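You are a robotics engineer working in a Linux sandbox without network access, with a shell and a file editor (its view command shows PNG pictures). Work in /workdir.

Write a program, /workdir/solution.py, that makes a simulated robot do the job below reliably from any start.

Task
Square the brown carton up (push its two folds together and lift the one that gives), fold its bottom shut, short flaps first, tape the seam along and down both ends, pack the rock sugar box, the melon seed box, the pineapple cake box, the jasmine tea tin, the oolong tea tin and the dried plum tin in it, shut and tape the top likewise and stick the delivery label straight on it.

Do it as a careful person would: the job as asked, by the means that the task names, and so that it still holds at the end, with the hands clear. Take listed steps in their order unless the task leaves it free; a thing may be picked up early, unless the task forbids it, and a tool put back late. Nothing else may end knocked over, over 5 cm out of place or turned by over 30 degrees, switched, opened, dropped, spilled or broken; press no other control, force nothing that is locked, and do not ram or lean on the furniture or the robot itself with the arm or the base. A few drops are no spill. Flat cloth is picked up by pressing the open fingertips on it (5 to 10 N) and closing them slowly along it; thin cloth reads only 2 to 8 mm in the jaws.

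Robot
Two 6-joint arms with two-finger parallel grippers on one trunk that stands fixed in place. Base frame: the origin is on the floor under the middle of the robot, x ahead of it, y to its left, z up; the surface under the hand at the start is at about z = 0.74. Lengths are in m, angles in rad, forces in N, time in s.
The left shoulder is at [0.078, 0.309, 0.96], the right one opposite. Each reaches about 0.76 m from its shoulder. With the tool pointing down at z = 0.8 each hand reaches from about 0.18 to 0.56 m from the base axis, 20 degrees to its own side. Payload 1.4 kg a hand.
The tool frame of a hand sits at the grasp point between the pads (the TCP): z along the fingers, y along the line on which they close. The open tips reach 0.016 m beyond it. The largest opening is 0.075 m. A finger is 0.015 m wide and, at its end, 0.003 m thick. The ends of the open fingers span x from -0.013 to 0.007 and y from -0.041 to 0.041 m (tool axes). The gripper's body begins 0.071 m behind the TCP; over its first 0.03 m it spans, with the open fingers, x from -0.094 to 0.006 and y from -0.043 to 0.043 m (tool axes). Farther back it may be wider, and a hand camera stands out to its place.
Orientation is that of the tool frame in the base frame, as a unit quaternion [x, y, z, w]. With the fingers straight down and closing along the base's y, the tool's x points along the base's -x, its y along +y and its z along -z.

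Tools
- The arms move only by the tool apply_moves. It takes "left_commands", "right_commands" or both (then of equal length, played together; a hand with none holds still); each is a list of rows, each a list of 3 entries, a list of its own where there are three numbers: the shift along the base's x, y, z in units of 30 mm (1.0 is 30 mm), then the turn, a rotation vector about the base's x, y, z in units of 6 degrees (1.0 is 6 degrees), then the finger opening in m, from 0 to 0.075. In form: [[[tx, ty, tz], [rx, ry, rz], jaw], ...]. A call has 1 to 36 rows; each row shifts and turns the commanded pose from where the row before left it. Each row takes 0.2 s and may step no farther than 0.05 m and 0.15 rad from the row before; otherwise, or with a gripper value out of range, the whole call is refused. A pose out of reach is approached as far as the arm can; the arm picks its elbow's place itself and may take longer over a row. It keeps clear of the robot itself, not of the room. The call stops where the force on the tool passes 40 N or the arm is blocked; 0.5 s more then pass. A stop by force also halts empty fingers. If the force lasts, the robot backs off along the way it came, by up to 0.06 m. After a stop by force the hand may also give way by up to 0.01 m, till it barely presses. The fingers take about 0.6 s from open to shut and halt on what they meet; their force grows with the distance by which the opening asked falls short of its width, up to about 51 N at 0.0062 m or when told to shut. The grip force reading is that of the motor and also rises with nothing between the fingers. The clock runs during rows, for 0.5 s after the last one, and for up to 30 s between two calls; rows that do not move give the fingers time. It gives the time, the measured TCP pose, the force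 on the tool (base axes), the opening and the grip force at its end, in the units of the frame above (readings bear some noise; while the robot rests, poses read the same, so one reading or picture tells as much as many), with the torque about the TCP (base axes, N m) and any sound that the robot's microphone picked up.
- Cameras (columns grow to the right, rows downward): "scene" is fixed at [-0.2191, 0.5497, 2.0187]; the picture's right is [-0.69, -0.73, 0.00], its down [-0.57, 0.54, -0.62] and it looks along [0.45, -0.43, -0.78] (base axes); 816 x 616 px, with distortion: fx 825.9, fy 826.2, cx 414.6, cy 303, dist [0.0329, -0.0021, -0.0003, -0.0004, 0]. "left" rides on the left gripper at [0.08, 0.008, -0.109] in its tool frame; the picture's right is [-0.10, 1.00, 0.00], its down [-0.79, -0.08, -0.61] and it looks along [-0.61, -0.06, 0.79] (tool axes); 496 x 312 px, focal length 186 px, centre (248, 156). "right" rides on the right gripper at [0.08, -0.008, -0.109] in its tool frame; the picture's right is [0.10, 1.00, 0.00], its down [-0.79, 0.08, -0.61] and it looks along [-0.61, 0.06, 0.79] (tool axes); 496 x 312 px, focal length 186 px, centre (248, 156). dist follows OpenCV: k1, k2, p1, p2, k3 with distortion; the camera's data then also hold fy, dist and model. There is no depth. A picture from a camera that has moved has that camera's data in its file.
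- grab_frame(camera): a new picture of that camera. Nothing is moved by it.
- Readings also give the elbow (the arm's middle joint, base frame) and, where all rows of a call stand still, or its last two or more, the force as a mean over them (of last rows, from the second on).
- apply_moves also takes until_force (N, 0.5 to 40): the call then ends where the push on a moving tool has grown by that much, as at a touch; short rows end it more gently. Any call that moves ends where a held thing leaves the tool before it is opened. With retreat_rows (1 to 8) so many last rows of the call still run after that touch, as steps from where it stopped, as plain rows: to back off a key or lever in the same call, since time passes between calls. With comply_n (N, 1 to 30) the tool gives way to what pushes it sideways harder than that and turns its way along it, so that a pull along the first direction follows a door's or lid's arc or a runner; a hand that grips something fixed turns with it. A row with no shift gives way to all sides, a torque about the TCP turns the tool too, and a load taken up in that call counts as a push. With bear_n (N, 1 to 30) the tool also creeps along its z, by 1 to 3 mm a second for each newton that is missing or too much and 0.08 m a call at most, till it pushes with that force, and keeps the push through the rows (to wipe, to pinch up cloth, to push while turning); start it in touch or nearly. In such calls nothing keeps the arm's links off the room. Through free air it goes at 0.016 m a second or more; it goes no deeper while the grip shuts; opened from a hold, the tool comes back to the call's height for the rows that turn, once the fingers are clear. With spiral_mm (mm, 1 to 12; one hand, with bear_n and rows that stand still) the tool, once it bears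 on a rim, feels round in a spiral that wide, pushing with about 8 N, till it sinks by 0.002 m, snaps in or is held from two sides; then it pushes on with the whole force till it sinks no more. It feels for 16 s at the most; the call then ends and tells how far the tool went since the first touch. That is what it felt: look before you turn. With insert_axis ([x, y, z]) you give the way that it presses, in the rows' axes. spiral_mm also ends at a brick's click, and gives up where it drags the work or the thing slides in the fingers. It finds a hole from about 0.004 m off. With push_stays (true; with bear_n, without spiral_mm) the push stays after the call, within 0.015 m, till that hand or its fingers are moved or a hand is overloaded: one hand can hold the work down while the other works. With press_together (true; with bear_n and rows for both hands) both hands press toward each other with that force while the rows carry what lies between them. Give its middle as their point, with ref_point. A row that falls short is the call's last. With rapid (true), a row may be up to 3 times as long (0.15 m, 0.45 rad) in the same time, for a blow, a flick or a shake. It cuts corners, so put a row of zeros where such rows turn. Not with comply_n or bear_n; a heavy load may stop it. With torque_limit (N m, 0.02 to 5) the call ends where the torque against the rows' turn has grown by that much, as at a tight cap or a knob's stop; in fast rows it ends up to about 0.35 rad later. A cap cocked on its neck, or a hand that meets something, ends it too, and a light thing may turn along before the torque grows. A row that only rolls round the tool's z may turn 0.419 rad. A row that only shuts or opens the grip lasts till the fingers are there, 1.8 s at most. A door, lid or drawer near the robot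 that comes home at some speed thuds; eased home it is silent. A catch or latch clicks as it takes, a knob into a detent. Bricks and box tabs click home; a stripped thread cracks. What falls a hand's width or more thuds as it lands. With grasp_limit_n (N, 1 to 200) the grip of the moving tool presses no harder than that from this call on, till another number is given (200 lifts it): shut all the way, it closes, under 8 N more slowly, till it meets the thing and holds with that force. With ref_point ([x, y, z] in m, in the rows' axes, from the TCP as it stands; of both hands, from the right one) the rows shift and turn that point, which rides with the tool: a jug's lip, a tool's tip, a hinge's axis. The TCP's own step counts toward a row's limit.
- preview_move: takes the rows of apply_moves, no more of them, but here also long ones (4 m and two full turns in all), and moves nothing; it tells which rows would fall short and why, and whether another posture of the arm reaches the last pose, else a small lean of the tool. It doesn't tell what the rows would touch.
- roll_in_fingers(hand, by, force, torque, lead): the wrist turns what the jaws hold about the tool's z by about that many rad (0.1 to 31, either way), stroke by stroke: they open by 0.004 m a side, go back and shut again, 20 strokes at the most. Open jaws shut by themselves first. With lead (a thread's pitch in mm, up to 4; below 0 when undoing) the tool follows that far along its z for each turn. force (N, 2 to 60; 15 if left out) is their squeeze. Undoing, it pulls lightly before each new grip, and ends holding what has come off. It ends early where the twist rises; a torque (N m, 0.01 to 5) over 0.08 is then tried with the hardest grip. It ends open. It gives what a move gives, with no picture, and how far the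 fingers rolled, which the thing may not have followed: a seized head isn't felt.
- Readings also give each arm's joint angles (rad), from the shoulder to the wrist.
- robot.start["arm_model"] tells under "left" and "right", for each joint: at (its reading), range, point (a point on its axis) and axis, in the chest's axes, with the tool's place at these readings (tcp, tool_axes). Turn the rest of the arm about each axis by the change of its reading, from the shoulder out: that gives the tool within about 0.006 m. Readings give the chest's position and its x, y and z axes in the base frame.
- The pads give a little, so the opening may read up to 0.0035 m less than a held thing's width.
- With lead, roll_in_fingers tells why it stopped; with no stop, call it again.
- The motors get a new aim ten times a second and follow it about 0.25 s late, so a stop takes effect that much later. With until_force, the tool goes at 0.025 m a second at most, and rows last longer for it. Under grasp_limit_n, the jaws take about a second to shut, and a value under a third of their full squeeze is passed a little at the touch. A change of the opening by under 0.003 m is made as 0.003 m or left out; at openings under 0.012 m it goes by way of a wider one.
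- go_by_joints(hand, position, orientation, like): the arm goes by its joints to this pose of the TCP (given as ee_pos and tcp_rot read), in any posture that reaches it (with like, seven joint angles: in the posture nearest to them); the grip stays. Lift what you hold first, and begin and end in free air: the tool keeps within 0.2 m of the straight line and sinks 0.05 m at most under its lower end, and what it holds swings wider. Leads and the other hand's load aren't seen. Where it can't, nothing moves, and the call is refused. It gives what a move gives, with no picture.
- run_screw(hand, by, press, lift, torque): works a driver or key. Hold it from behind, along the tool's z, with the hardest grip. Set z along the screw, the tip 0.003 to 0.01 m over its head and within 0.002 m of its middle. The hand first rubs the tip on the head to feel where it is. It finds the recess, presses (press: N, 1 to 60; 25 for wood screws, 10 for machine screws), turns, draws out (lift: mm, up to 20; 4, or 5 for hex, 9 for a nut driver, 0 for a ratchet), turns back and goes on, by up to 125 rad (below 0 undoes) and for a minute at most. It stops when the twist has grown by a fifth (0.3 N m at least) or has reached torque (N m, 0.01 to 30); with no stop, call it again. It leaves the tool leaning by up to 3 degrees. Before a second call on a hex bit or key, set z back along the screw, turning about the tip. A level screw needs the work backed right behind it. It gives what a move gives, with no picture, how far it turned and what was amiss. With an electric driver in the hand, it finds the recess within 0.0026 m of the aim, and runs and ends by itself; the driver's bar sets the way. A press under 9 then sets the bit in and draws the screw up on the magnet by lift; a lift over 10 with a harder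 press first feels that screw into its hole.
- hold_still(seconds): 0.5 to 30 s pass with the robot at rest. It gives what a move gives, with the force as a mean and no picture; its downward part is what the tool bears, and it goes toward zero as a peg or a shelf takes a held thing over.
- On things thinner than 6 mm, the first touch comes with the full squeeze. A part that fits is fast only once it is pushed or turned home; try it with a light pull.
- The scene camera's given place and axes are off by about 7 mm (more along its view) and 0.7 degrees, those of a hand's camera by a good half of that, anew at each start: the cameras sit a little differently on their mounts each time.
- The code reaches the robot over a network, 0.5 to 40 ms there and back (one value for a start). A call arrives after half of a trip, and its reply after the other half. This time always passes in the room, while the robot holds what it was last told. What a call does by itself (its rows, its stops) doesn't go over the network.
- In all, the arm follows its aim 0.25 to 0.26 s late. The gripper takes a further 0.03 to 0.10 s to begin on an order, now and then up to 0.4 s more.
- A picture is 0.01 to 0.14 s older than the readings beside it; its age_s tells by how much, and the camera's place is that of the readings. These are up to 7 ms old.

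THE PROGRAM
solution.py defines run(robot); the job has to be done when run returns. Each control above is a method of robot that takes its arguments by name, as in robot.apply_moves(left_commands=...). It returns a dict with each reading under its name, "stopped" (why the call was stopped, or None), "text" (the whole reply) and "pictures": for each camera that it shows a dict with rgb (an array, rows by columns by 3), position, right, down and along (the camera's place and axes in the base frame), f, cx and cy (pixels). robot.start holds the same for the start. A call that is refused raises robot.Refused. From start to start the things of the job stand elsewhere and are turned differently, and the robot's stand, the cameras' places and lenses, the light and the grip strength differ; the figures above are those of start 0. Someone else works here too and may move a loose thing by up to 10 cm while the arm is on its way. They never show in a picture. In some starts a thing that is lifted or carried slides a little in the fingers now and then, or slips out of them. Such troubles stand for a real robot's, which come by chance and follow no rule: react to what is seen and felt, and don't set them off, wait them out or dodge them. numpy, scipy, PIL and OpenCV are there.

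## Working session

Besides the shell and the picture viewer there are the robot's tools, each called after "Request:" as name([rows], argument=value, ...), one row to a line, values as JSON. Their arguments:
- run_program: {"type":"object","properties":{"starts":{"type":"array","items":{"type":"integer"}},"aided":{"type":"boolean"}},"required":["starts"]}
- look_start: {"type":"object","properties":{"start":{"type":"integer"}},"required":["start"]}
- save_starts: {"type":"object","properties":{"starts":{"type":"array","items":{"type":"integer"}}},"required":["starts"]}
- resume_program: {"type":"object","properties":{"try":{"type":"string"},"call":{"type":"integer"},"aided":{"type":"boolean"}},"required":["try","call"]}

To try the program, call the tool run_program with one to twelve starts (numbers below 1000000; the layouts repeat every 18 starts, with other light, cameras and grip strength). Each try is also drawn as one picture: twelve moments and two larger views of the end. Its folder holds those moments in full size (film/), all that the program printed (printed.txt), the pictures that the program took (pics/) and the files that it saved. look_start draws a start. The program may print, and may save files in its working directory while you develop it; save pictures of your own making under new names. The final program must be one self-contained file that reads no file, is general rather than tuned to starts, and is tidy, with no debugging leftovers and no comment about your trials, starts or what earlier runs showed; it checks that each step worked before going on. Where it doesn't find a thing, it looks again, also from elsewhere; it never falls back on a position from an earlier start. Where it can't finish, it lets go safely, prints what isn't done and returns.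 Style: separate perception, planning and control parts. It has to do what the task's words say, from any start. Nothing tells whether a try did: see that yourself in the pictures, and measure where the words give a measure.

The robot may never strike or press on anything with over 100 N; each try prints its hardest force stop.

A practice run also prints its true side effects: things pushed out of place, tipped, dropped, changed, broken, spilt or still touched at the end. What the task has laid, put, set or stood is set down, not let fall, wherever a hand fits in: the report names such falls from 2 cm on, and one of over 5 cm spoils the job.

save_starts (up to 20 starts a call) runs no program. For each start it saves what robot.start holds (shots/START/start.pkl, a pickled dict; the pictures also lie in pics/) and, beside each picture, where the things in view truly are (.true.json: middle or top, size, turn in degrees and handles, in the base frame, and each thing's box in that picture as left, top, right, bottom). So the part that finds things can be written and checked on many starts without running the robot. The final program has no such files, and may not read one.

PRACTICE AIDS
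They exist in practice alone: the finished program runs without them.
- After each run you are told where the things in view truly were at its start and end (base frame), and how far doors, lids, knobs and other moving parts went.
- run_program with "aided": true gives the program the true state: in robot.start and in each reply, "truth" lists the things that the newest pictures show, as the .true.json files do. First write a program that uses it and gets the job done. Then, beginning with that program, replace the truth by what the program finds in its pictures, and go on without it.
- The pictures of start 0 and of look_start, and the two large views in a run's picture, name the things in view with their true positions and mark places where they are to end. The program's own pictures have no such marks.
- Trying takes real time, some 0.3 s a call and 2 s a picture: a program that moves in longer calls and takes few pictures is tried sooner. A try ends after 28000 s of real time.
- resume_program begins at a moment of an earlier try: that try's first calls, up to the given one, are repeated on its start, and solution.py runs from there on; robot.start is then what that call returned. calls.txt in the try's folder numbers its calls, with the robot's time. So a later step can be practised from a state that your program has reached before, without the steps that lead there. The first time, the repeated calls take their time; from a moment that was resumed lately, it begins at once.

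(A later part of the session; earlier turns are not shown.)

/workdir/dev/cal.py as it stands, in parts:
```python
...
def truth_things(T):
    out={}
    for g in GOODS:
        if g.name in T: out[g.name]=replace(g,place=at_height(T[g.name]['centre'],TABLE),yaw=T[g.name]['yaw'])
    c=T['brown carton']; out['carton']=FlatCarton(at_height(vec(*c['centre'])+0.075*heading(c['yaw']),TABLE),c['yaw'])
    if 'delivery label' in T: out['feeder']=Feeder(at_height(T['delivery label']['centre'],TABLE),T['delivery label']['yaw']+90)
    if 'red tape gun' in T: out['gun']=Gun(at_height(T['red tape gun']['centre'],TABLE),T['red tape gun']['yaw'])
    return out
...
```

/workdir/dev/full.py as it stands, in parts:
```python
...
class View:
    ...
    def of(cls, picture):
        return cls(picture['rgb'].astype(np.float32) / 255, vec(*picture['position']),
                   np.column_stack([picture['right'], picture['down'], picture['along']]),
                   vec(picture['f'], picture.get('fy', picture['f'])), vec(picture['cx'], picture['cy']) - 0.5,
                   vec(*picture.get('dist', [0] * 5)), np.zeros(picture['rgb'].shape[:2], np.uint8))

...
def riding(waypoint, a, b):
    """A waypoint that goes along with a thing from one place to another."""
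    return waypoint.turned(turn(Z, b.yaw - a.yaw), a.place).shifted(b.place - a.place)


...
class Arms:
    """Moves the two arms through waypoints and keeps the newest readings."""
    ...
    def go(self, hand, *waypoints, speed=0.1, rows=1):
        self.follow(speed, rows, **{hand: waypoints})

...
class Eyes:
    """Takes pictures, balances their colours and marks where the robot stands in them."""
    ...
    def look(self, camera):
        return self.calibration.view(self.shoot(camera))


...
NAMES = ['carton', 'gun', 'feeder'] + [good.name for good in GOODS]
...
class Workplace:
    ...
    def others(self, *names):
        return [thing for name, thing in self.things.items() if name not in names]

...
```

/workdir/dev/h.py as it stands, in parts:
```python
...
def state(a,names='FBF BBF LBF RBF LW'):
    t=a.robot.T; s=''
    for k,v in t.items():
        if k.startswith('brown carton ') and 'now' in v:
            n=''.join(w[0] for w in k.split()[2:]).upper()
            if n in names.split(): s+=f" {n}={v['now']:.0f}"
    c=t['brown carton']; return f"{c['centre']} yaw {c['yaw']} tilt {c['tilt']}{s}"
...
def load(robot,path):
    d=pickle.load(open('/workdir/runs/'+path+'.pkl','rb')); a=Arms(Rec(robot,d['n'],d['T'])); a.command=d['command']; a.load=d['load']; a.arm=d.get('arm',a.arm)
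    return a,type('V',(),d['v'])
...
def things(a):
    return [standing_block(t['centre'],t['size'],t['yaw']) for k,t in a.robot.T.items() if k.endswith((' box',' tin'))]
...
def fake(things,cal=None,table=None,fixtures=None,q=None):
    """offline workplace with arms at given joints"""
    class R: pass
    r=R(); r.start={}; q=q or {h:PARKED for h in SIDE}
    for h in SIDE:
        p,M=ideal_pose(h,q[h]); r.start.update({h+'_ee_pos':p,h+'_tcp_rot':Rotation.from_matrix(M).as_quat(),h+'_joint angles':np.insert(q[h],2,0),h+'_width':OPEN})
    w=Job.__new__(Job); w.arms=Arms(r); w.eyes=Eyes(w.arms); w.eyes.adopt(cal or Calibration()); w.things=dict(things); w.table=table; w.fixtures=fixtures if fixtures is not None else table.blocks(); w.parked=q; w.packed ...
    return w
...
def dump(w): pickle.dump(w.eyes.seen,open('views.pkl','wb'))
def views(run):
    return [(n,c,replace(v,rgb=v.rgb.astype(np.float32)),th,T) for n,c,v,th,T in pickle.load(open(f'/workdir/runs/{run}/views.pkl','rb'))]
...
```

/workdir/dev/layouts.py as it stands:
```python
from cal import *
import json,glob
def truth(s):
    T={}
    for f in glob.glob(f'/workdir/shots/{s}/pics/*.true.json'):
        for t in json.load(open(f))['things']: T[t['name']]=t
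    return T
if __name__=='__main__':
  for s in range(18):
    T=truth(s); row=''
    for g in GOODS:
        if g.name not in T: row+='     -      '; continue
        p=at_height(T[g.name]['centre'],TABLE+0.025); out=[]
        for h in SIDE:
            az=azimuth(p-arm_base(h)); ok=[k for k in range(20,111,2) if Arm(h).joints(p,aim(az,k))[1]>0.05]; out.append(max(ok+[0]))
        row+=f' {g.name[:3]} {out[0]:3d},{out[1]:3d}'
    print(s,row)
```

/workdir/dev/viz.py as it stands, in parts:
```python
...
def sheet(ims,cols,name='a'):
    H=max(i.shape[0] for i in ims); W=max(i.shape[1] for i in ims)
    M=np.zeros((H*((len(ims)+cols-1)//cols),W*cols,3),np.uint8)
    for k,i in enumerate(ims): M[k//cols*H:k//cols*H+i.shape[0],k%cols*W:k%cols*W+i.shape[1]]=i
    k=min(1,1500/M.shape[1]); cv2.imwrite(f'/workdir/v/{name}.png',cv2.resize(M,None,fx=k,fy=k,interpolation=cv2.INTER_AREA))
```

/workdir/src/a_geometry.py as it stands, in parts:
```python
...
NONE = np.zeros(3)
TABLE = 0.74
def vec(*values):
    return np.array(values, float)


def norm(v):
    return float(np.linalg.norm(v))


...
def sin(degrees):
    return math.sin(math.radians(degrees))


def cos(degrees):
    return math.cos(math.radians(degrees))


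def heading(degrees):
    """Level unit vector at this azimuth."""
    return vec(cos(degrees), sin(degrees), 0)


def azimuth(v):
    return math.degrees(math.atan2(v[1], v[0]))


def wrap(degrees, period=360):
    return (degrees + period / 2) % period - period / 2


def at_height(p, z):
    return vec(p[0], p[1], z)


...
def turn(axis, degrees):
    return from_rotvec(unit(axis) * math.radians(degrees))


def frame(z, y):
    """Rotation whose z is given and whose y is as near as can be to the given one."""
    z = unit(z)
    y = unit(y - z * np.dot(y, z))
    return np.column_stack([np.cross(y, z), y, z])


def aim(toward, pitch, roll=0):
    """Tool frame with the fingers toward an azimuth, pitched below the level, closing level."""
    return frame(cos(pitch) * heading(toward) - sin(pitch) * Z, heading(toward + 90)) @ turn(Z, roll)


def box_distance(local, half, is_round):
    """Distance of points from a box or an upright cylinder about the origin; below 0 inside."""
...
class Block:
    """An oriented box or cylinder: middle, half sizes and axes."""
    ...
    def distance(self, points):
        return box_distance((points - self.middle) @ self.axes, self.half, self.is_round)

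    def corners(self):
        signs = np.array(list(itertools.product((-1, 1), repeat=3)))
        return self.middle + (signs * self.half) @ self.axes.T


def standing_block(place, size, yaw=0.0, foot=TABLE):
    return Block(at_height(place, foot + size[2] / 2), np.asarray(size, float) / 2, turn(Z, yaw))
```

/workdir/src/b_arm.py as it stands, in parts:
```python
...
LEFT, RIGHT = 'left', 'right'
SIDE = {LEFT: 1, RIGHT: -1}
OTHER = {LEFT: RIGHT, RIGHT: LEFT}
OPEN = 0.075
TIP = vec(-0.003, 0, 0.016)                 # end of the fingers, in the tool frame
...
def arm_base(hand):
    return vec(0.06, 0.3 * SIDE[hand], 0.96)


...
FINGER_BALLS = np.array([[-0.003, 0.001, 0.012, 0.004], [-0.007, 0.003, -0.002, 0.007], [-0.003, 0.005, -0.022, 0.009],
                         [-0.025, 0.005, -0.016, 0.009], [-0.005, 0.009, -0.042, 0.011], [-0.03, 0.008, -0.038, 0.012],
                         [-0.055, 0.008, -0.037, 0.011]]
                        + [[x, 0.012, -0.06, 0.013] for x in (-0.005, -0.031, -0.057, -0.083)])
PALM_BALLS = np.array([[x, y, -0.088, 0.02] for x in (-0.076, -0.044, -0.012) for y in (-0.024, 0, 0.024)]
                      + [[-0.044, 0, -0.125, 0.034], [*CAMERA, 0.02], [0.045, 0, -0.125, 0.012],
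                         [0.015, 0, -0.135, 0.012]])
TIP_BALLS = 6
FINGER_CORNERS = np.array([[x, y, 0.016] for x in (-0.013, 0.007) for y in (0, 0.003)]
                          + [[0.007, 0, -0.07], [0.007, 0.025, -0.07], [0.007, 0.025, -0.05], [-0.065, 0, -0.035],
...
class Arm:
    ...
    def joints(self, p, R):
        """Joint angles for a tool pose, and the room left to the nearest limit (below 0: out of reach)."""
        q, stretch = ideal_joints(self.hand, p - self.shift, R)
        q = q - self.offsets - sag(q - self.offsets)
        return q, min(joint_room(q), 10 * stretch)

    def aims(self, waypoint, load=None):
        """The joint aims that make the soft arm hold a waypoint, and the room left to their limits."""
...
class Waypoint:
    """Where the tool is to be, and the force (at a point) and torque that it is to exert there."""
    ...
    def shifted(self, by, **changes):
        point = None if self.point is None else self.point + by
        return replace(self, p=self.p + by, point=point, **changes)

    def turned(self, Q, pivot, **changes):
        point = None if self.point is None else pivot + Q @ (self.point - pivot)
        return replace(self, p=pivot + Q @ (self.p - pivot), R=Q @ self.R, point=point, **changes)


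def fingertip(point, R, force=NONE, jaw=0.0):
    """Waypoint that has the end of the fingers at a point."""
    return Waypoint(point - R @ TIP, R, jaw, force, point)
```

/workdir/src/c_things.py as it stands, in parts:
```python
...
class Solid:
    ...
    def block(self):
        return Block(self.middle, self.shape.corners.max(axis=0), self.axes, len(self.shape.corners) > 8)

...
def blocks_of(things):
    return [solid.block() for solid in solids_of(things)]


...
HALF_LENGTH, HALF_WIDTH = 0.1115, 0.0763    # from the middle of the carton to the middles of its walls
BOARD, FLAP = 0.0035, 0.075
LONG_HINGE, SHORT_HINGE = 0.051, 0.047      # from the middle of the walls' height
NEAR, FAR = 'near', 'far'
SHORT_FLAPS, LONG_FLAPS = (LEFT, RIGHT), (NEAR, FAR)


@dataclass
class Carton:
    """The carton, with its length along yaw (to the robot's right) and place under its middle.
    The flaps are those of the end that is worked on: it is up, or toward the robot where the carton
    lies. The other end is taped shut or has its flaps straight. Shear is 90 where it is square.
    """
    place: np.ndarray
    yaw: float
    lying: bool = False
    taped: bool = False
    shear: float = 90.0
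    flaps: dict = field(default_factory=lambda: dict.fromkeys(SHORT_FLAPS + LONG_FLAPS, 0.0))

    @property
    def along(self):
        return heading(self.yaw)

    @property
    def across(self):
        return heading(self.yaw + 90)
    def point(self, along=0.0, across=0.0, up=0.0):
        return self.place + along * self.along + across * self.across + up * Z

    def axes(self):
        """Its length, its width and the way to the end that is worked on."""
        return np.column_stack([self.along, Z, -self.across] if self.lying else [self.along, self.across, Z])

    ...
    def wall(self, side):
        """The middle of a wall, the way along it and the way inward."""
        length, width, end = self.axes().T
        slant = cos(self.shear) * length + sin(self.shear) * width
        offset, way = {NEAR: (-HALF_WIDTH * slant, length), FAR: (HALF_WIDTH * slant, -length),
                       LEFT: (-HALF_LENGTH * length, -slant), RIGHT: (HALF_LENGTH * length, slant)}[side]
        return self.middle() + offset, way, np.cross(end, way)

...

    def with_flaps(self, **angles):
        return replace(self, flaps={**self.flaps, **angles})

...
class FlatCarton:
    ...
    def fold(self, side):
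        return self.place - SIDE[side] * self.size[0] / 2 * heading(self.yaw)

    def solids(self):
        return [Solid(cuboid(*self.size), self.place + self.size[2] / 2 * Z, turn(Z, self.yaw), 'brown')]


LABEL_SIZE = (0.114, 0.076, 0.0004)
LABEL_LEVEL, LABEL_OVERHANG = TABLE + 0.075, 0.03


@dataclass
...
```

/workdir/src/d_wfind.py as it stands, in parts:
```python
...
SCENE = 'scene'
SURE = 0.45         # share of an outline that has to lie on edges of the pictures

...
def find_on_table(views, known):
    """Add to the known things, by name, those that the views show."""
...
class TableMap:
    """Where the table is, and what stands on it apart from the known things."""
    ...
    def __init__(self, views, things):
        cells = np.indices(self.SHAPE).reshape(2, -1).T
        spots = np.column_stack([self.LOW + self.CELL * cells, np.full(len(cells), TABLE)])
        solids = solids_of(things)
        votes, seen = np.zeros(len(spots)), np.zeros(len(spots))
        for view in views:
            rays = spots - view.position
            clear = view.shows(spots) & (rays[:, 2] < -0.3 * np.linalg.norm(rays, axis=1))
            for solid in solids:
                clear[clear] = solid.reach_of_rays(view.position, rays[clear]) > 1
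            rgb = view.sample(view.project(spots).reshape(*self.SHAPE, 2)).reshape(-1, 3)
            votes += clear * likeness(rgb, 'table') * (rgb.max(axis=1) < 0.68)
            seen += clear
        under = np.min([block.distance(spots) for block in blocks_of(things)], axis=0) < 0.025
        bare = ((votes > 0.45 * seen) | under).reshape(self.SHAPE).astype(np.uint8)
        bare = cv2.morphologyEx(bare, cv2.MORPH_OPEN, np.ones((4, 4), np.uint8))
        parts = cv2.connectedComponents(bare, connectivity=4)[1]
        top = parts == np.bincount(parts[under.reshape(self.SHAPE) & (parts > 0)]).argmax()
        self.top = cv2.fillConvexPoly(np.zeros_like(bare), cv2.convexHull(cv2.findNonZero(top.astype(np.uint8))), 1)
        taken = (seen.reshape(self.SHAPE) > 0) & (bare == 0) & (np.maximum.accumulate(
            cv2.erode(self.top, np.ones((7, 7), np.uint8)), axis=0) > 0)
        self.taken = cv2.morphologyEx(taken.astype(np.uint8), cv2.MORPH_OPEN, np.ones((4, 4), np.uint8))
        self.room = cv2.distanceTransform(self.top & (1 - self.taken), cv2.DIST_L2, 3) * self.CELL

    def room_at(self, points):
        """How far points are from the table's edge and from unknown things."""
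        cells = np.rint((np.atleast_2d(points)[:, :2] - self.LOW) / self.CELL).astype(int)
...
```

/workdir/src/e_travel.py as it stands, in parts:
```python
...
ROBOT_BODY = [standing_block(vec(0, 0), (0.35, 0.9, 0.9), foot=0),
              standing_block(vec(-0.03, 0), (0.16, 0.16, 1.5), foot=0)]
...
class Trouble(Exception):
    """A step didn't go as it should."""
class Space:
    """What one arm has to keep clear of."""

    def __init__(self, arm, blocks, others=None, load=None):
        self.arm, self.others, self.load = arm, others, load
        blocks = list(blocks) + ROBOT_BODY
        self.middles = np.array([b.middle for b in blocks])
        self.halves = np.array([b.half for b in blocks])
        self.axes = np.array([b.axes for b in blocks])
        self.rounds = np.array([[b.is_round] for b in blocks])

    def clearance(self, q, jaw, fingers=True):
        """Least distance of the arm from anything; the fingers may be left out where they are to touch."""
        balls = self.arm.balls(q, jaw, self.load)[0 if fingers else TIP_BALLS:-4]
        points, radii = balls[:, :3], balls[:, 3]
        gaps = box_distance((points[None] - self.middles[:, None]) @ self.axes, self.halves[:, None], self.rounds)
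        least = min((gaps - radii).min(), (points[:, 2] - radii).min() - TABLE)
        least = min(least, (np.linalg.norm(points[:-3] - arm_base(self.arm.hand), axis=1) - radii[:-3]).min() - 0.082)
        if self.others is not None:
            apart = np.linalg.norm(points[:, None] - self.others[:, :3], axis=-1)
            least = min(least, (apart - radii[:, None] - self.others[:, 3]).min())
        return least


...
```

```bash
cd /workdir; python3 - <<'E'
import re
def sub(f,a,b,n=1):
    s=open(f).read(); assert s.count(a)>=1,(f,a); open(f,'w').write(s.replace(a,b,n))
sub('src/a_geometry.py','''        return self.middle + (signs * self.half) @ self.axes.T

''','''        return self.middle + (signs * self.half) @ self.axes.T

    def rim(self):
        """Points along its edges."""
        if self.is_round:
            return self.middle + np.array([(heading(a) + up * Z) * self.half[[0, 0, 2]]
                                           for a in range(0, 360, 30) for up in (-1, 1)]) @ self.axes.T
        corners = self.corners()
        return np.vstack([np.linspace(corners[i], corners[i | bit], 2 + int(norm(corners[i] - corners[i | bit]) / 0.025))
                          for i in range(8) for bit in (1, 2, 4) if not i & bit])

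''')
sub('src/b_arm.py','TIP_BALLS = 6\n','TIP_BALLS, BOTH_FINGERS = 6, 2 * len(FINGER_BALLS)\n')
sub('src/b_arm.py','''    return Waypoint(point - R @ TIP, R, jaw, force, point)
''','''    return Waypoint(point - R @ TIP, R, jaw, force, point)


def pressing(point, R, push, jaw=0.0):
    """Waypoint that has the lowest corner of the fingers bear down on a point."""
    return fingertip(point + 0.01 * abs(R[2, 0]) * Z, R, -push * Z, jaw)
''')
sub('src/c_things.py','''    def with_flaps(self, **angles):''','''    def hull(self):
        upper = FLAP * cos(min(90, *self.flaps.values()))
        lower = 0 if self.taped else FLAP
        half = vec(HALF_LENGTH + HALF_WIDTH * abs(cos(self.shear)), HALF_WIDTH, LONG_HINGE + (upper + lower) / 2)
        return Block(self.middle() + (upper - lower) / 2 * self.axes()[:, 2], half + BOARD / 2, self.axes())

    def with_flaps(self, **angles):''')
sub('src/c_things.py','''        return self.place - SIDE[side] * self.size[0] / 2 * heading(self.yaw)
''','''        return self.place - SIDE[side] * self.size[0] / 2 * heading(self.yaw)

    def hull(self):
        return standing_block(self.place, self.size, self.yaw)

    def opened(self, shear):
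        """The carton opened up about its left fold."""
        place = self.fold(LEFT) + (HALF_LENGTH + HALF_WIDTH * cos(shear)) * heading(self.yaw)
        return Carton(place, self.yaw, lying=True, shear=shear)
''')
sub('src/d_wfind.py','''        self.room = cv2.distanceTransform(self.top & (1 - self.taken), cv2.DIST_L2, 3) * self.CELL

    def room_at(self, points):
        """How far points are from the table's edge and from unknown things."""''','''        self.room = cv2.distanceTransform(self.top, cv2.DIST_L2, 3) * self.CELL

    def room_at(self, points):
        """How far points are from the table's edge."""''')
sub('src/e_travel.py','''    """What one arm has to keep clear of."""

    def __init__(self, arm, blocks, others=None, load=None):
        self.arm, self.others, self.load = arm, others, load
        blocks = list(blocks) + ROBOT_BODY
''','''    """What one arm has to keep clear of; its fingers and its load may touch the work."""

    def __init__(self, arm, blocks, others=None, load=None, work=()):
        self.arm, self.others, self.load, self.work = arm, others, load, len(work)
        blocks = [*work, *blocks, *ROBOT_BODY]
''')
sub('src/e_travel.py','''        balls = self.arm.balls(q, jaw, self.load)[0 if fingers else TIP_BALLS:-4]
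        points, radii = balls[:, :3], balls[:, 3]
        gaps = box_distance((points[None] - self.middles[:, None]) @ self.axes, self.halves[:, None], self.rounds)
        least = min((gaps - radii).min(), (points[:, 2] - radii).min() - TABLE)
''','''        balls = self.arm.balls(q, jaw, self.load)[:-4]
        points, radii = balls[:, :3], balls[:, 3]
        gaps = box_distance((points[None] - self.middles[:, None]) @ self.axes, self.halves[:, None], self.rounds) - radii
        gaps[:self.work, :BOTH_FINGERS] = gaps[:self.work, BOTH_FINGERS + len(PALM_BALLS):-9] = 1
        least = min(gaps[:, 0 if fingers else TIP_BALLS:].min(), (points[:, 2] - radii)[0 if fingers else TIP_BALLS:].min() - TABLE)
''')
E
cat > src/f0_plan.py <<'E'
# ======================================================================================
# Planning: manoeuvres and where to do them
# ======================================================================================

@dataclass
class Leg:
    """A part of a manoeuvre: waypoints by hand, for one hand or for both in step."""
    chains: dict
    speed: float = 0.08     # 0 for any free way to the waypoint
    rows: int = 1           # at least so many to each waypoint
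    exact: bool = False     # what friction leaves of the error is taken out at its end
    hold: float = 0.0       # seconds to stay at its end
    width: tuple = None     # the opening has to end between these
    slack: float = 0.04     # the hands have to end this near to their waypoints
    carton: object = None   # how the carton stands at its end
    swept: tuple = ()       # blocks that have to be clear of the other things


def reach(hand, waypoint):
    return Leg({hand: [waypoint]}, 0)


def move(hand, *waypoints, **details):
    return Leg({hand: list(waypoints)}, **details)


def both(*pairs, **details):
    return Leg({hand: [pair[hand] for pair in pairs] for hand in SIDE}, **details)


def pinch_card(hand, waypoint):
    return move(hand, replace(waypoint, jaw=0), rows=4, width=(0.0005, 0.007))


def release(hand, waypoint, **details):
    return move(hand, waypoint, rows=3, **details)


class Planner:
    """Rates manoeuvres with the carton, given the arms, their postures and loads, and the other things."""

    def __init__(self, arms, postures, loads, blocks, table):
        self.arms, self.loads, self.blocks, self.table = arms, loads, blocks, table
        self.resting = {hand: arms[hand].balls(postures[hand], OPEN, loads[hand]) for hand in SIDE}
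        self.rim = np.vstack([block.rim() for block in blocks + ROBOT_BODY])
        self.rim = self.rim[(self.rim[:, 2] > TABLE - 0.01) & (self.rim[:, 0] < 0.85)]

    def room_for(self, *blocks):
        return min(block.distance(self.rim).min() for block in blocks)

    def footing(self, carton):
        """How safely the carton stands there: on the table and clear of the other things."""
        hull = carton.hull()
        stands_on = carton.place + (hull.corners() - hull.middle) * (1.0 if getattr(carton, 'lying', True) is False else 0.5)
        return min(self.room_for(hull), self.table.room_at(stands_on).min()) / 0.025

    def rate(self, legs, carton, floor=0.0):
        """How comfortable a manoeuvre is, in joint room and clearance; the rating stops once it is under floor."""
        worst = min([1.0] + [self.room_for(*leg.swept) / 0.02 for leg in legs if leg.swept])
        for leg in legs:
            for hand, chain in leg.chains.items():
                for waypoint in chain:
                    if worst < floor:
                        return worst
                    worst = min(worst, self.arms[hand].aims(waypoint, self.loads[hand])[1] / 0.3)
        balls, work = dict(self.resting), blocks_of([carton])
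        for leg in legs:
            later = work if leg.carton is None else blocks_of([leg.carton])
            spaces = {hand: Space(self.arms[hand], self.blocks + work * (leg.speed == 0), None, self.loads[hand],
                                  work if later is work else ()) for hand in leg.chains}
            for waypoints in zip(*leg.chains.values()):
                for (hand, space), w in zip(spaces.items(), waypoints):
                    if worst < floor:
                        return worst
                    q = space.arm.joints(w.p, w.R)[0]
                    space.others, balls[hand] = balls[OTHER[hand]], space.arm.balls(q, w.jaw, space.load)
                    worst = min(worst, space.clearance(q, w.jaw, leg.speed == 0) / 0.02)
            work = later
        return worst

    def choose(self, options, carton, floor=0.0, enough=0.6):
        """The first way that is comfortable enough or else the best, and its rating; None if none is above floor."""
        best = None
        for legs in options:
            rating = self.rate(legs, carton, floor)
            if rating > floor:
                best, floor = legs, rating
                if rating >= enough:
                    break
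        return best, floor

    def station(self, carton, wish, yaws, work, enough=0.5):
        """Where the carton should stand for some work, as near to a wished-for place and yaw as is comfortable.

        work(carton) gives each manoeuvre that is to be done there as its options and the carton at its start.
        """
        stations = [replace(carton, place=vec(x, y, TABLE), yaw=yaw)
                    for x in np.arange(0.24, 0.58, 0.015) for y in np.arange(-0.36, 0.06, 0.015) for yaw in yaws]
        stations.sort(key=lambda c: norm(c.place - wish.place) + 0.003 * abs(c.yaw - wish.yaw))
        best, floor = None, 0.0
        for station in [carton] + stations:
            rating = self.footing(station)
            for options, start in work(station) if rating > floor + 0.05 else ():
                legs, found = self.choose(options, start, floor + 0.05, min(rating, enough))
                rating = min(rating, found if legs else -1)
                if legs is None:
                    break
            if rating > floor + 0.05:
                best, floor = station, rating
                if rating >= enough:
                    break
        if best is None:
            raise Trouble('there is no room to work on the carton')
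        return best, floor


E
cat > src/f1_carton.py <<'E'
# ======================================================================================
# Planning: opening the carton and moving it about
# ======================================================================================

def between(a, b, step=0.03):
    """A thing on its way from one place to another, the ends included."""
    spin = wrap(b.yaw - a.yaw)
    count = 2 + int(max(norm(b.place - a.place) / step, abs(spin) / 10))
    return [replace(a, place=a.place + (b.place - a.place) * t, yaw=a.yaw + spin * t) for t in np.linspace(0, 1, count)]


def riding(waypoint, a, b):
    """A waypoint that goes along with a thing from one place to another."""
    return waypoint.turned(turn(Z, b.yaw - a.yaw), a.place).shifted(b.place - a.place)


def inward(hand, yaw, lean, slant):
    """Tool frame with the fingers down, leaning toward the other hand along yaw and slanting away from the robot."""
    return aim(yaw + 90, 90 - slant) @ turn(X, SIDE[hand] * lean)


def sliding(flat, goal):
    """Ways to slide the flat carton to a goal, with a fingertip bearing on each half."""
    for slant, lean in itertools.product((10, 25), (15, 30)):
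        top = {hand: pressing(flat.place - SIDE[hand] * 0.11 * heading(flat.yaw) + flat.size[2] * Z,
                              inward(hand, flat.yaw, lean, slant), 0) for hand in SIDE}
        end = {hand: riding(top[hand], flat, goal) for hand in SIDE}
        drag = {hand: 2.2 * (end[hand].p - top[hand].p) / max(0.02, norm(end[hand].p - top[hand].p)) for hand in SIDE}
        yield [*(reach(hand, top[hand].shifted(0.07 * Z)) for hand in SIDE),
               both({hand: w.shifted(0.01 * Z) for hand, w in top.items()}),
               both({hand: replace(w, force=-5 * Z) for hand, w in top.items()}, rows=3),
               both(*({hand: replace(riding(w, flat, c), force=drag[hand] - 5 * Z) for hand, w in top.items()}
                      for c in between(flat, goal)), speed=0.05, rows=2, carton=goal),
               both(end, {hand: w.shifted(0.07 * Z) for hand, w in end.items()}, rows=3)]


def squaring(flat):
    """Ways to push the two folds together, lift the right one and bend the creases well past square."""
    along, ahead, corner = heading(flat.yaw), heading(flat.yaw + 90), flat.fold(RIGHT) - 0.15 * heading(flat.yaw)
    swept = (standing_block(flat.place - 0.02 * along, (0.41, flat.size[1], 0.16), flat.yaw),
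             standing_block(flat.fold(LEFT) - 0.055 * along, (0.11, flat.size[1], 0.11), flat.yaw, TABLE + 0.05))

    def out(angle):
        return cos(angle) * along + sin(angle) * Z

    for offset, slant in itertools.product((0, -0.03, 0.03), (20, 32)):
        def lifting(angle, push):
            R = inward(RIGHT, flat.yaw, -np.interp(angle, [20, 90], [0, 23]), slant + min(angle, 90) / 18)
            tip = corner + 0.15 * out(angle) + offset * ahead + np.interp(angle, [0, 10, 90], [0.007, -0.004, -0.004]) * Z
            force = -push * out(angle) + min(2.7, 0.2 * angle) * out(angle + 90)
            return fingertip(tip + np.interp(angle, [20, 90], [0.004, 0.009]) * along, R, force)

        def squeezing(angle, push):
            right = lifting(angle, push)
            against = max(0, -right.force @ along)
            return {LEFT: replace(stop, force=0.85 * against * along - (3 + against / 3) * Z), RIGHT: right}

        def bending(angle, push):
            return pressing(corner + 0.153 * out(angle) - 0.085 * along + offset * ahead + BOARD * Z,
                            inward(LEFT, flat.yaw, 40, slant), push)

        stop = pressing(flat.fold(LEFT) - 0.008 * along + offset * ahead, inward(LEFT, flat.yaw, 32, slant - 10), 0)
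        beside = {LEFT: stop.shifted(0.008 * Z), RIGHT: lifting(0, 0).shifted(0.012 * along)}
        clear = stop.shifted(0.21 * Z - 0.03 * along)
        yield [*(reach(hand, beside[hand].shifted(0.07 * Z)) for hand in SIDE),
               both(beside, exact=True, swept=swept),
               both(squeezing(0, 3), rows=4),
               both(*(squeezing(*stage) for stage in ((0, 15), (2, 27), (6, 28), (10, 27), (15, 25), (20, 22), (30, 15))),
                    rows=4, carton=flat.opened(25)),
               both(*(squeezing(angle, 10) for angle in range(42, 103, 12)), rows=4, carton=flat.opened(90)),
               move(LEFT, stop.shifted(0.004 * Z), stop.shifted(0.05 * Z - 0.025 * along), clear,
                    bending(90, 0).shifted(0.03 * Z), bending(90, 0), speed=0.1),
               move(LEFT, bending(90, 7), rows=4),
               both(*({LEFT: bending(angle, 7), RIGHT: lifting(angle + 6, 2)} for angle in (100, 110)),
                    rows=4, carton=flat.opened(110)),
               both(*({LEFT: bending(angle, 6), RIGHT: lifting(110, 0).shifted(far * out(40))}
                      for angle, far in ((120, 0.02), (130, 0.05), (137, 0.08))), rows=4, hold=12, carton=flat.opened(135)),
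               move(LEFT, bending(130, 3), bending(115, 2), bending(100, 1), bending(90, 0), bending(85, 0).shifted(0.05 * Z),
                    rows=3, carton=flat.opened(85))]


def standing_up(carton, goal):
    """Ways to pinch the lying carton by its upper near flap and stand it on its far end at a goal."""
    hinge, _, _ = carton.hinge(FAR)
    middle = carton.middle()
    upright = replace(goal, lying=False, shear=carton.shear)
    for slant, along in itertools.product((45, 30, 60), (-0.02, -0.05)):
        R = frame(cos(slant) * carton.across + sin(slant) * carton.along, Z)
        grasp = Waypoint(hinge - 0.056 * carton.across + along * carton.along, R, 0.06)
        grasp = grasp.turned(turn(carton.along, -22), grasp.p)

        def raised(t, share):
            """Tipped by t of a right angle, and a share of the way to the goal."""
            Q = turn(Z, share * wrap(goal.yaw - carton.yaw)) @ turn(carton.along, -90 * t)
            at = at_height(carton.place + share * (goal.place - carton.place),
                           TABLE + 0.012 + 0.078 * cos(90 * t) + 0.127 * sin(90 * t))
            hull = carton.hull()
            return Waypoint(at + Q @ (grasp.p - middle), Q @ R, force=1.5 * Z), Block(at, hull.half, Q @ hull.axes)

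        way, swept = zip(*(raised(t, share) for t, share in ((0.25, 0.1), (0.5, 0.25), (0.75, 0.45), (1, 0.7), (1, 1))))
        down = way[-1].shifted(-0.014 * Z, force=NONE)
        back = grasp.shifted(-0.05 * grasp.R[:, 2])
        yield [reach(LEFT, back.shifted(-0.02 * grasp.R[:, 2])), move(LEFT, back, grasp), pinch_card(LEFT, grasp),
               move(LEFT, *way, down, speed=0.1, rows=3, width=(0.0005, 0.007), carton=upright, swept=swept),
               release(LEFT, replace(down, jaw=0.04)), move(LEFT, down.shifted(0.06 * Z - 0.03 * goal.along, jaw=0.04))]


def dragging(carton, goal):
    """Ways to pinch an upright long flap and slide the carton to a goal."""
    way = between(carton, goal)
    for pitch, along, side, flip, hand in itertools.product((85, 65, 45), (0, -0.06, 0.06), LONG_FLAPS, (0, 180), SIDE):
        if carton.flaps[side] < 20:
            grasp = on_flap(carton, side, Waypoint(carton.hinge(side)[0] + (FLAP - 0.015) * Z + along * carton.along,
                                                   aim(carton.yaw + flip, pitch), 0.04))
            end = riding(grasp, carton, goal)
            yield [reach(hand, grasp.shifted(0.07 * Z)), move(hand, grasp), pinch_card(hand, grasp),
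                   move(hand, *(replace(riding(grasp, carton, c), jaw=0, force=0.5 * Z) for c in way), speed=0.06,
                        carton=goal, swept=[c.hull() for c in way[1:]]),
                   release(hand, end), move(hand, end.shifted(0.07 * Z))]


def squeezed(point, yaw, lean, slant, push, gap=0.0, lift=0.0):
    """Both hands with their fingertips at the carton's ends, level with a point in its middle."""
    return {hand: fingertip(point - SIDE[hand] * (HALF_LENGTH + 0.005 + gap) * heading(yaw), inward(hand, yaw, lean, slant),
                            SIDE[hand] * push * heading(yaw) + lift * Z) for hand in SIDE}


def shoving(carton, goal):
    """Ways to slide the shut carton to a goal between the fingertips of both hands."""
    way, height = between(carton, goal), carton.top()[2] - TABLE - 0.022
    for lean, slant in itertools.product((35, 22), (20, 0, 40)):
        def at(c, push, gap=0.0, up=0.0):
            return squeezed(c.point(up=height + up), c.yaw, lean, slant, push, gap)

        yield [*(reach(hand, at(carton, 0, 0.025, 0.05)[hand]) for hand in SIDE),
               both(at(carton, 0, 0.015), at(carton, 4), rows=3),
               both(*(at(c, 4, 0, 0.002) for c in way), at(goal, 4), rows=2, carton=goal, swept=[c.hull() for c in way[1:]]),
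               both(at(goal, 0, 0.02), at(goal, 0, 0.025, 0.05), rows=2)]


def turning_over(carton):
    """Ways to roll the taped carton over its far edge twice, each time with a new grip at its centre of mass."""
    def arc(edge, radius, angle):
        return edge + radius * (cos(angle) * carton.across + sin(angle) * Z)

    for lean, first in ((42, 65), (34, 65), (42, 55)):
        at = functools.partial(squeezed, yaw=carton.yaw, lean=lean)
        grip = carton.point(up=0.112)
        legs = [reach(hand, at(grip + 0.1 * Z, slant=first, push=0, gap=0.03)[hand]) for hand in SIDE]
        for back, high, rest, after in ((0.076, 0.112, -0.02, replace(carton.with_flaps(**UNFOLDED), lying=True, taped=True)),
                                        (0.067, 0.076, 0, replace(carton.with_flaps(**UNFOLDED), taped=True))):
            radius, start, spin = math.hypot(back, high), azimuth((-back, high)), first - 5
            edge = carton.point(across=rest - high)
            low = arc(edge, radius, start - spin)
            through_air = [at(at_height(grip + (low - grip) * t, TABLE + radius * sin(start - spin * t) + 0.008),
                              slant=first - spin * t, push=9, lift=0.7) for t in np.linspace(0.2, 1, 5)]
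            over_edge = [at(arc(edge, radius, angle), slant=5, push=9, lift=-2)
                         for angle in np.linspace(start - spin, start - 90, 3)]
            end = arc(edge, radius, start - 90)
            legs += [both(at(grip, slant=first, push=0, gap=0.015), speed=0.1),
                     both(at(grip, slant=first, push=3), at(grip, slant=first, push=9), rows=3, slack=0.02),
                     both(*through_air, *over_edge, over_edge[-1], speed=0.06, rows=3, carton=after,
                          swept=[standing_block(carton.point(across=-0.025), (0.227, 0.23, 0.25), carton.yaw)]),
                     both(at(end, slant=5, push=0), at(end, slant=5, push=0, gap=0.015), rows=3)]
            grip = end
        yield legs + [both(at(grip + 0.1 * Z, slant=20, push=0, gap=0.05))]


E
cat > src/f2_flaps.py <<'E'
# ======================================================================================
# Planning: the flaps
# ======================================================================================

def on_flap(carton, side, waypoint, angle=None):
    """A waypoint that is given for an upright flap, turned with that flap."""
    hinge, way, _ = carton.hinge(side)
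    return waypoint.turned(turn(way, -(carton.flaps[side] if angle is None else angle)), hinge)


def bracing(carton, hand):
    """Ways to steady the carton by its near flap: the legs that take hold and those that let go."""
    for pitch, flip in itertools.product((50, 70, 35), (0, 180)):
        along = SIDE[hand] * carton.along
        grasp = on_flap(carton, NEAR, Waypoint(carton.hinge(NEAR)[0] + 0.05 * Z - 0.06 * along,
                                               aim(azimuth(along), pitch, flip), 0.05))
        above = grasp.shifted(0.07 * Z - 0.035 * along)
        yield ([reach(hand, above), move(hand, grasp), pinch_card(hand, grasp),
                move(hand, replace(grasp, jaw=0, force=-3 * Z), rows=3)],
               [move(hand, replace(grasp, jaw=0), rows=2), release(hand, grasp), move(hand, above)])


def folding_short(carton, side, farthest):
    """Ways to push a short flap in with the hand on its side, near the wall that the other hand steadies."""
    square = replace(carton, shear=90)
    stages = [(0, 1, 30), (10, 3, 30), (20, 4, 30), (30, 5, 30), (45, 5, 25), (60, 5, 18), (75, 5, 10), (90, 5, 5),
              (110, 5, 0), (125, 5, 0), (135, 6, 0)]
    for slant, (take_hold, let_go) in itertools.product((20, 32), bracing(carton, OTHER[side])):
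        def pushing(angle, push, lean, radius=0.06):
            stance = replace(carton, shear=np.interp(angle, [0, 30], [carton.shear, 90]))
            hinge, way, into = stance.hinge(side)
            hinge = hinge + carton.hinge(NEAR)[0] - stance.hinge(NEAR)[0]
            out, onward = cos(angle) * Z + sin(angle) * into, cos(angle) * into - sin(angle) * Z
            tip = hinge + SIDE[side] * np.interp(angle, [45, 75], [0.05, 0.026]) * way + radius * out - 0.005 * onward
            return fingertip(tip, inward(side, carton.yaw, lean, slant - np.interp(angle, [40, 90], [0, 15])), push * onward)

        result = riding_wall(square, carton).with_flaps(**{side: 0.6 * farthest})
        yield [*take_hold, reach(side, pushing(-25, 0, 30, 0.11)), move(side, pushing(-20, 0, 30)),
               move(side, *(pushing(*stage) for stage in stages if stage[0] <= farthest), rows=4,
                    hold=7 if farthest > 100 else 0, carton=result.with_flaps(**{side: farthest})),
               move(side, *(pushing(angle, 0, 0) for angle in (100, 70, 40) if angle < farthest),
                    pushing(30, 0, 15).shifted(0.06 * Z), rows=2, carton=result),
               *let_go]


def riding_wall(carton, before):
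    """The carton shifted so that its near wall is where it was before."""
    return replace(carton, place=carton.place + before.wall(NEAR)[0] - carton.wall(NEAR)[0])


def folding_long(carton, side, goal=None):
    """Ways to pinch a long flap at its left end and fold it; the carton may be drawn to a goal by it first."""
    goal = goal or carton
    for pitch in (22, 14, 32):
        grasp = Waypoint(carton.hinge(side)[0] - 0.085 * carton.along + 0.052 * Z, aim(carton.yaw, pitch), 0.04)
        hinge, way, _ = goal.hinge(side)

        def folded(angle, torque=0.0, push=6.0, jaw=0.0):
            return replace(on_flap(goal, side, riding(grasp, carton, goal), angle),
                           jaw=jaw, force=-push * Z, point=hinge, torque=-torque * way)

        taken, loose = on_flap(carton, side, grasp), folded(45, 0, 0, 0.025)
        result, drawn = goal.with_flaps(**{side: 45}), between(carton, goal)
        yield [reach(LEFT, taken.shifted(0.04 * Z - 0.065 * carton.along)),
               move(LEFT, taken.shifted(0.015 * Z - 0.05 * carton.along), taken), pinch_card(LEFT, taken),
               move(LEFT, *(replace(riding(taken, carton, c), jaw=0) for c in drawn), speed=0.05, carton=goal,
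                    swept=[c.hull() for c in drawn[1:]]),
               move(LEFT, *(folded(*stage) for stage in ((0, 0), (10, 0.3), (20, 0.45), (35, 0.4), (50, 0.3), (65, 0.28), (75, 0.25))
                            if stage[0] >= carton.flaps[side] - 5),
                    rows=4, hold=4, width=(0.0005, 0.008), carton=goal.with_flaps(**{side: 75})),
               move(LEFT, replace(loose, jaw=0), rows=6, carton=result), release(LEFT, loose),
               move(LEFT, loose.shifted(0.01 * Z - 0.06 * goal.along), loose.shifted(0.06 * Z - 0.07 * goal.along))]


def folding_far(carton):
    """Ways to fold the far flap while a fingertip keeps the right short flap out of its way."""
    hinge, _, into = carton.hinge(RIGHT)
    for (flip, pitch), legs in itertools.product(((0, 85), (180, 60), (0, 70), (180, 80)), folding_long(carton, FAR)):
        def down(angle, push):
            return pressing(hinge - 0.036 * carton.across + 0.05 * (cos(angle) * Z + sin(angle) * into) + 0.002 * Z,
                            aim(carton.yaw + flip, pitch), push)

        first = min(carton.flaps[RIGHT], 80) - 15
        above = down(first, 0).shifted(0.09 * Z)
        yield [reach(RIGHT, above), move(RIGHT, down(first, 0), down((first + 95) / 2, 2), down(95, 3), rows=3,
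                                         carton=carton.with_flaps(right=90)),
               *(replace(leg, carton=leg.carton and leg.carton.with_flaps(right=88)) for leg in legs),
               move(RIGHT, down(85, 0), above, rows=2)]


E
python3 - <<'E'
s=open('/workdir/src/c_things.py').read()
s=s.replace("SHORT_FLAPS, LONG_FLAPS = (LEFT, RIGHT), (NEAR, FAR)\n","SHORT_FLAPS, LONG_FLAPS = (LEFT, RIGHT), (NEAR, FAR)\nUNFOLDED, SHUT = (dict.fromkeys(SHORT_FLAPS + LONG_FLAPS, angle) for angle in (0.0, 90.0))\n")
s=s.replace("field(default_factory=lambda: dict.fromkeys(SHORT_FLAPS + LONG_FLAPS, 0.0))","field(default_factory=UNFOLDED.copy)")
open('/workdir/src/c_things.py','w').write(s)
E
cat > dev/off.py <<'E'
"""offline workplaces for the 18 layouts, from the start pictures and the truth"""
from layouts import *
import os
def make(s):
    st=pickle.load(open(f'/workdir/shots/{s}/start.pkl','rb'))
    class R: start=st
    a=Arms(R); e=Eyes(a); a.picture=lambda c: st['pictures'][c]
    T=truth(s); views=[e.look(c) for c in (SCENE,LEFT,RIGHT)]
    has='brown carton' in T; T.setdefault('brown carton',dict(centre=[0,0,0],yaw=0)); k=truth_things(T)
    if not has: del k['carton']
    k=find_on_table(views[:1],k); miss=[n for n in NAMES if n not in k]
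    t=TableMap(views,k.values())
    if miss: print(s,'missing',miss)
    return k,t
def world(s):
    f=f'/tmp/world{s}.pkl'
    if not os.path.exists(f): pickle.dump(make(s),open(f,'wb'))
    k,t=pickle.load(open(f,'rb')); return fake(k,None,t)
def planner(w,*without):
    return Planner(w.arms.arm,w.parked,w.arms.load,blocks_of(w.others('carton',*without))+w.fixtures,w.table)
def plot(w,extra=(),label=''):
    res=0.004; im=np.zeros((190,300,3),np.uint8)
    def px(p): return (int(150-(p[1]+0.15)/res),int(100-(p[0]-0.5)/res))
    for i,j in zip(*np.nonzero(w.table.top)):
        p=w.table.LOW+0.01*vec(i,j); cv2.circle(im,px(p),2,(70,70,70),-1)
    def d(b,c): cv2.polylines(im,[cv2.convexHull(np.array([px(p) for p in b.rim()]))],True,c,1)
    for b in w.fixtures: d(b,(0,0,200))
    for b in blocks_of(w.others('carton')): d(b,(0,255,255))
    if 'carton' in w.things: d(w.things['carton'].hull(),(150,150,150))
    for b,c in zip(extra,[(0,255,0),(255,128,0),(255,0,255),(255,255,255),(0,128,255)]*5):
        if b is not None: d(b,c)
    for h in SIDE: cv2.circle(im,px(arm_base(h)+0.1*X),3,(255,255,255))
    cv2.putText(im,label,(2,12),0,0.4,(255,255,255),1); return im
if __name__=='__main__':
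    import viz
    viz.sheet([plot(world(s),label=str(s)) for s in range(18)],5)
E
python3 dev/build.py; cd dev; time python3 off.py
```

```text
0 missing ['gun']
11 missing ['gun']
real	0m9.304s
user	0m10.771s
sys	0m0.270s
```

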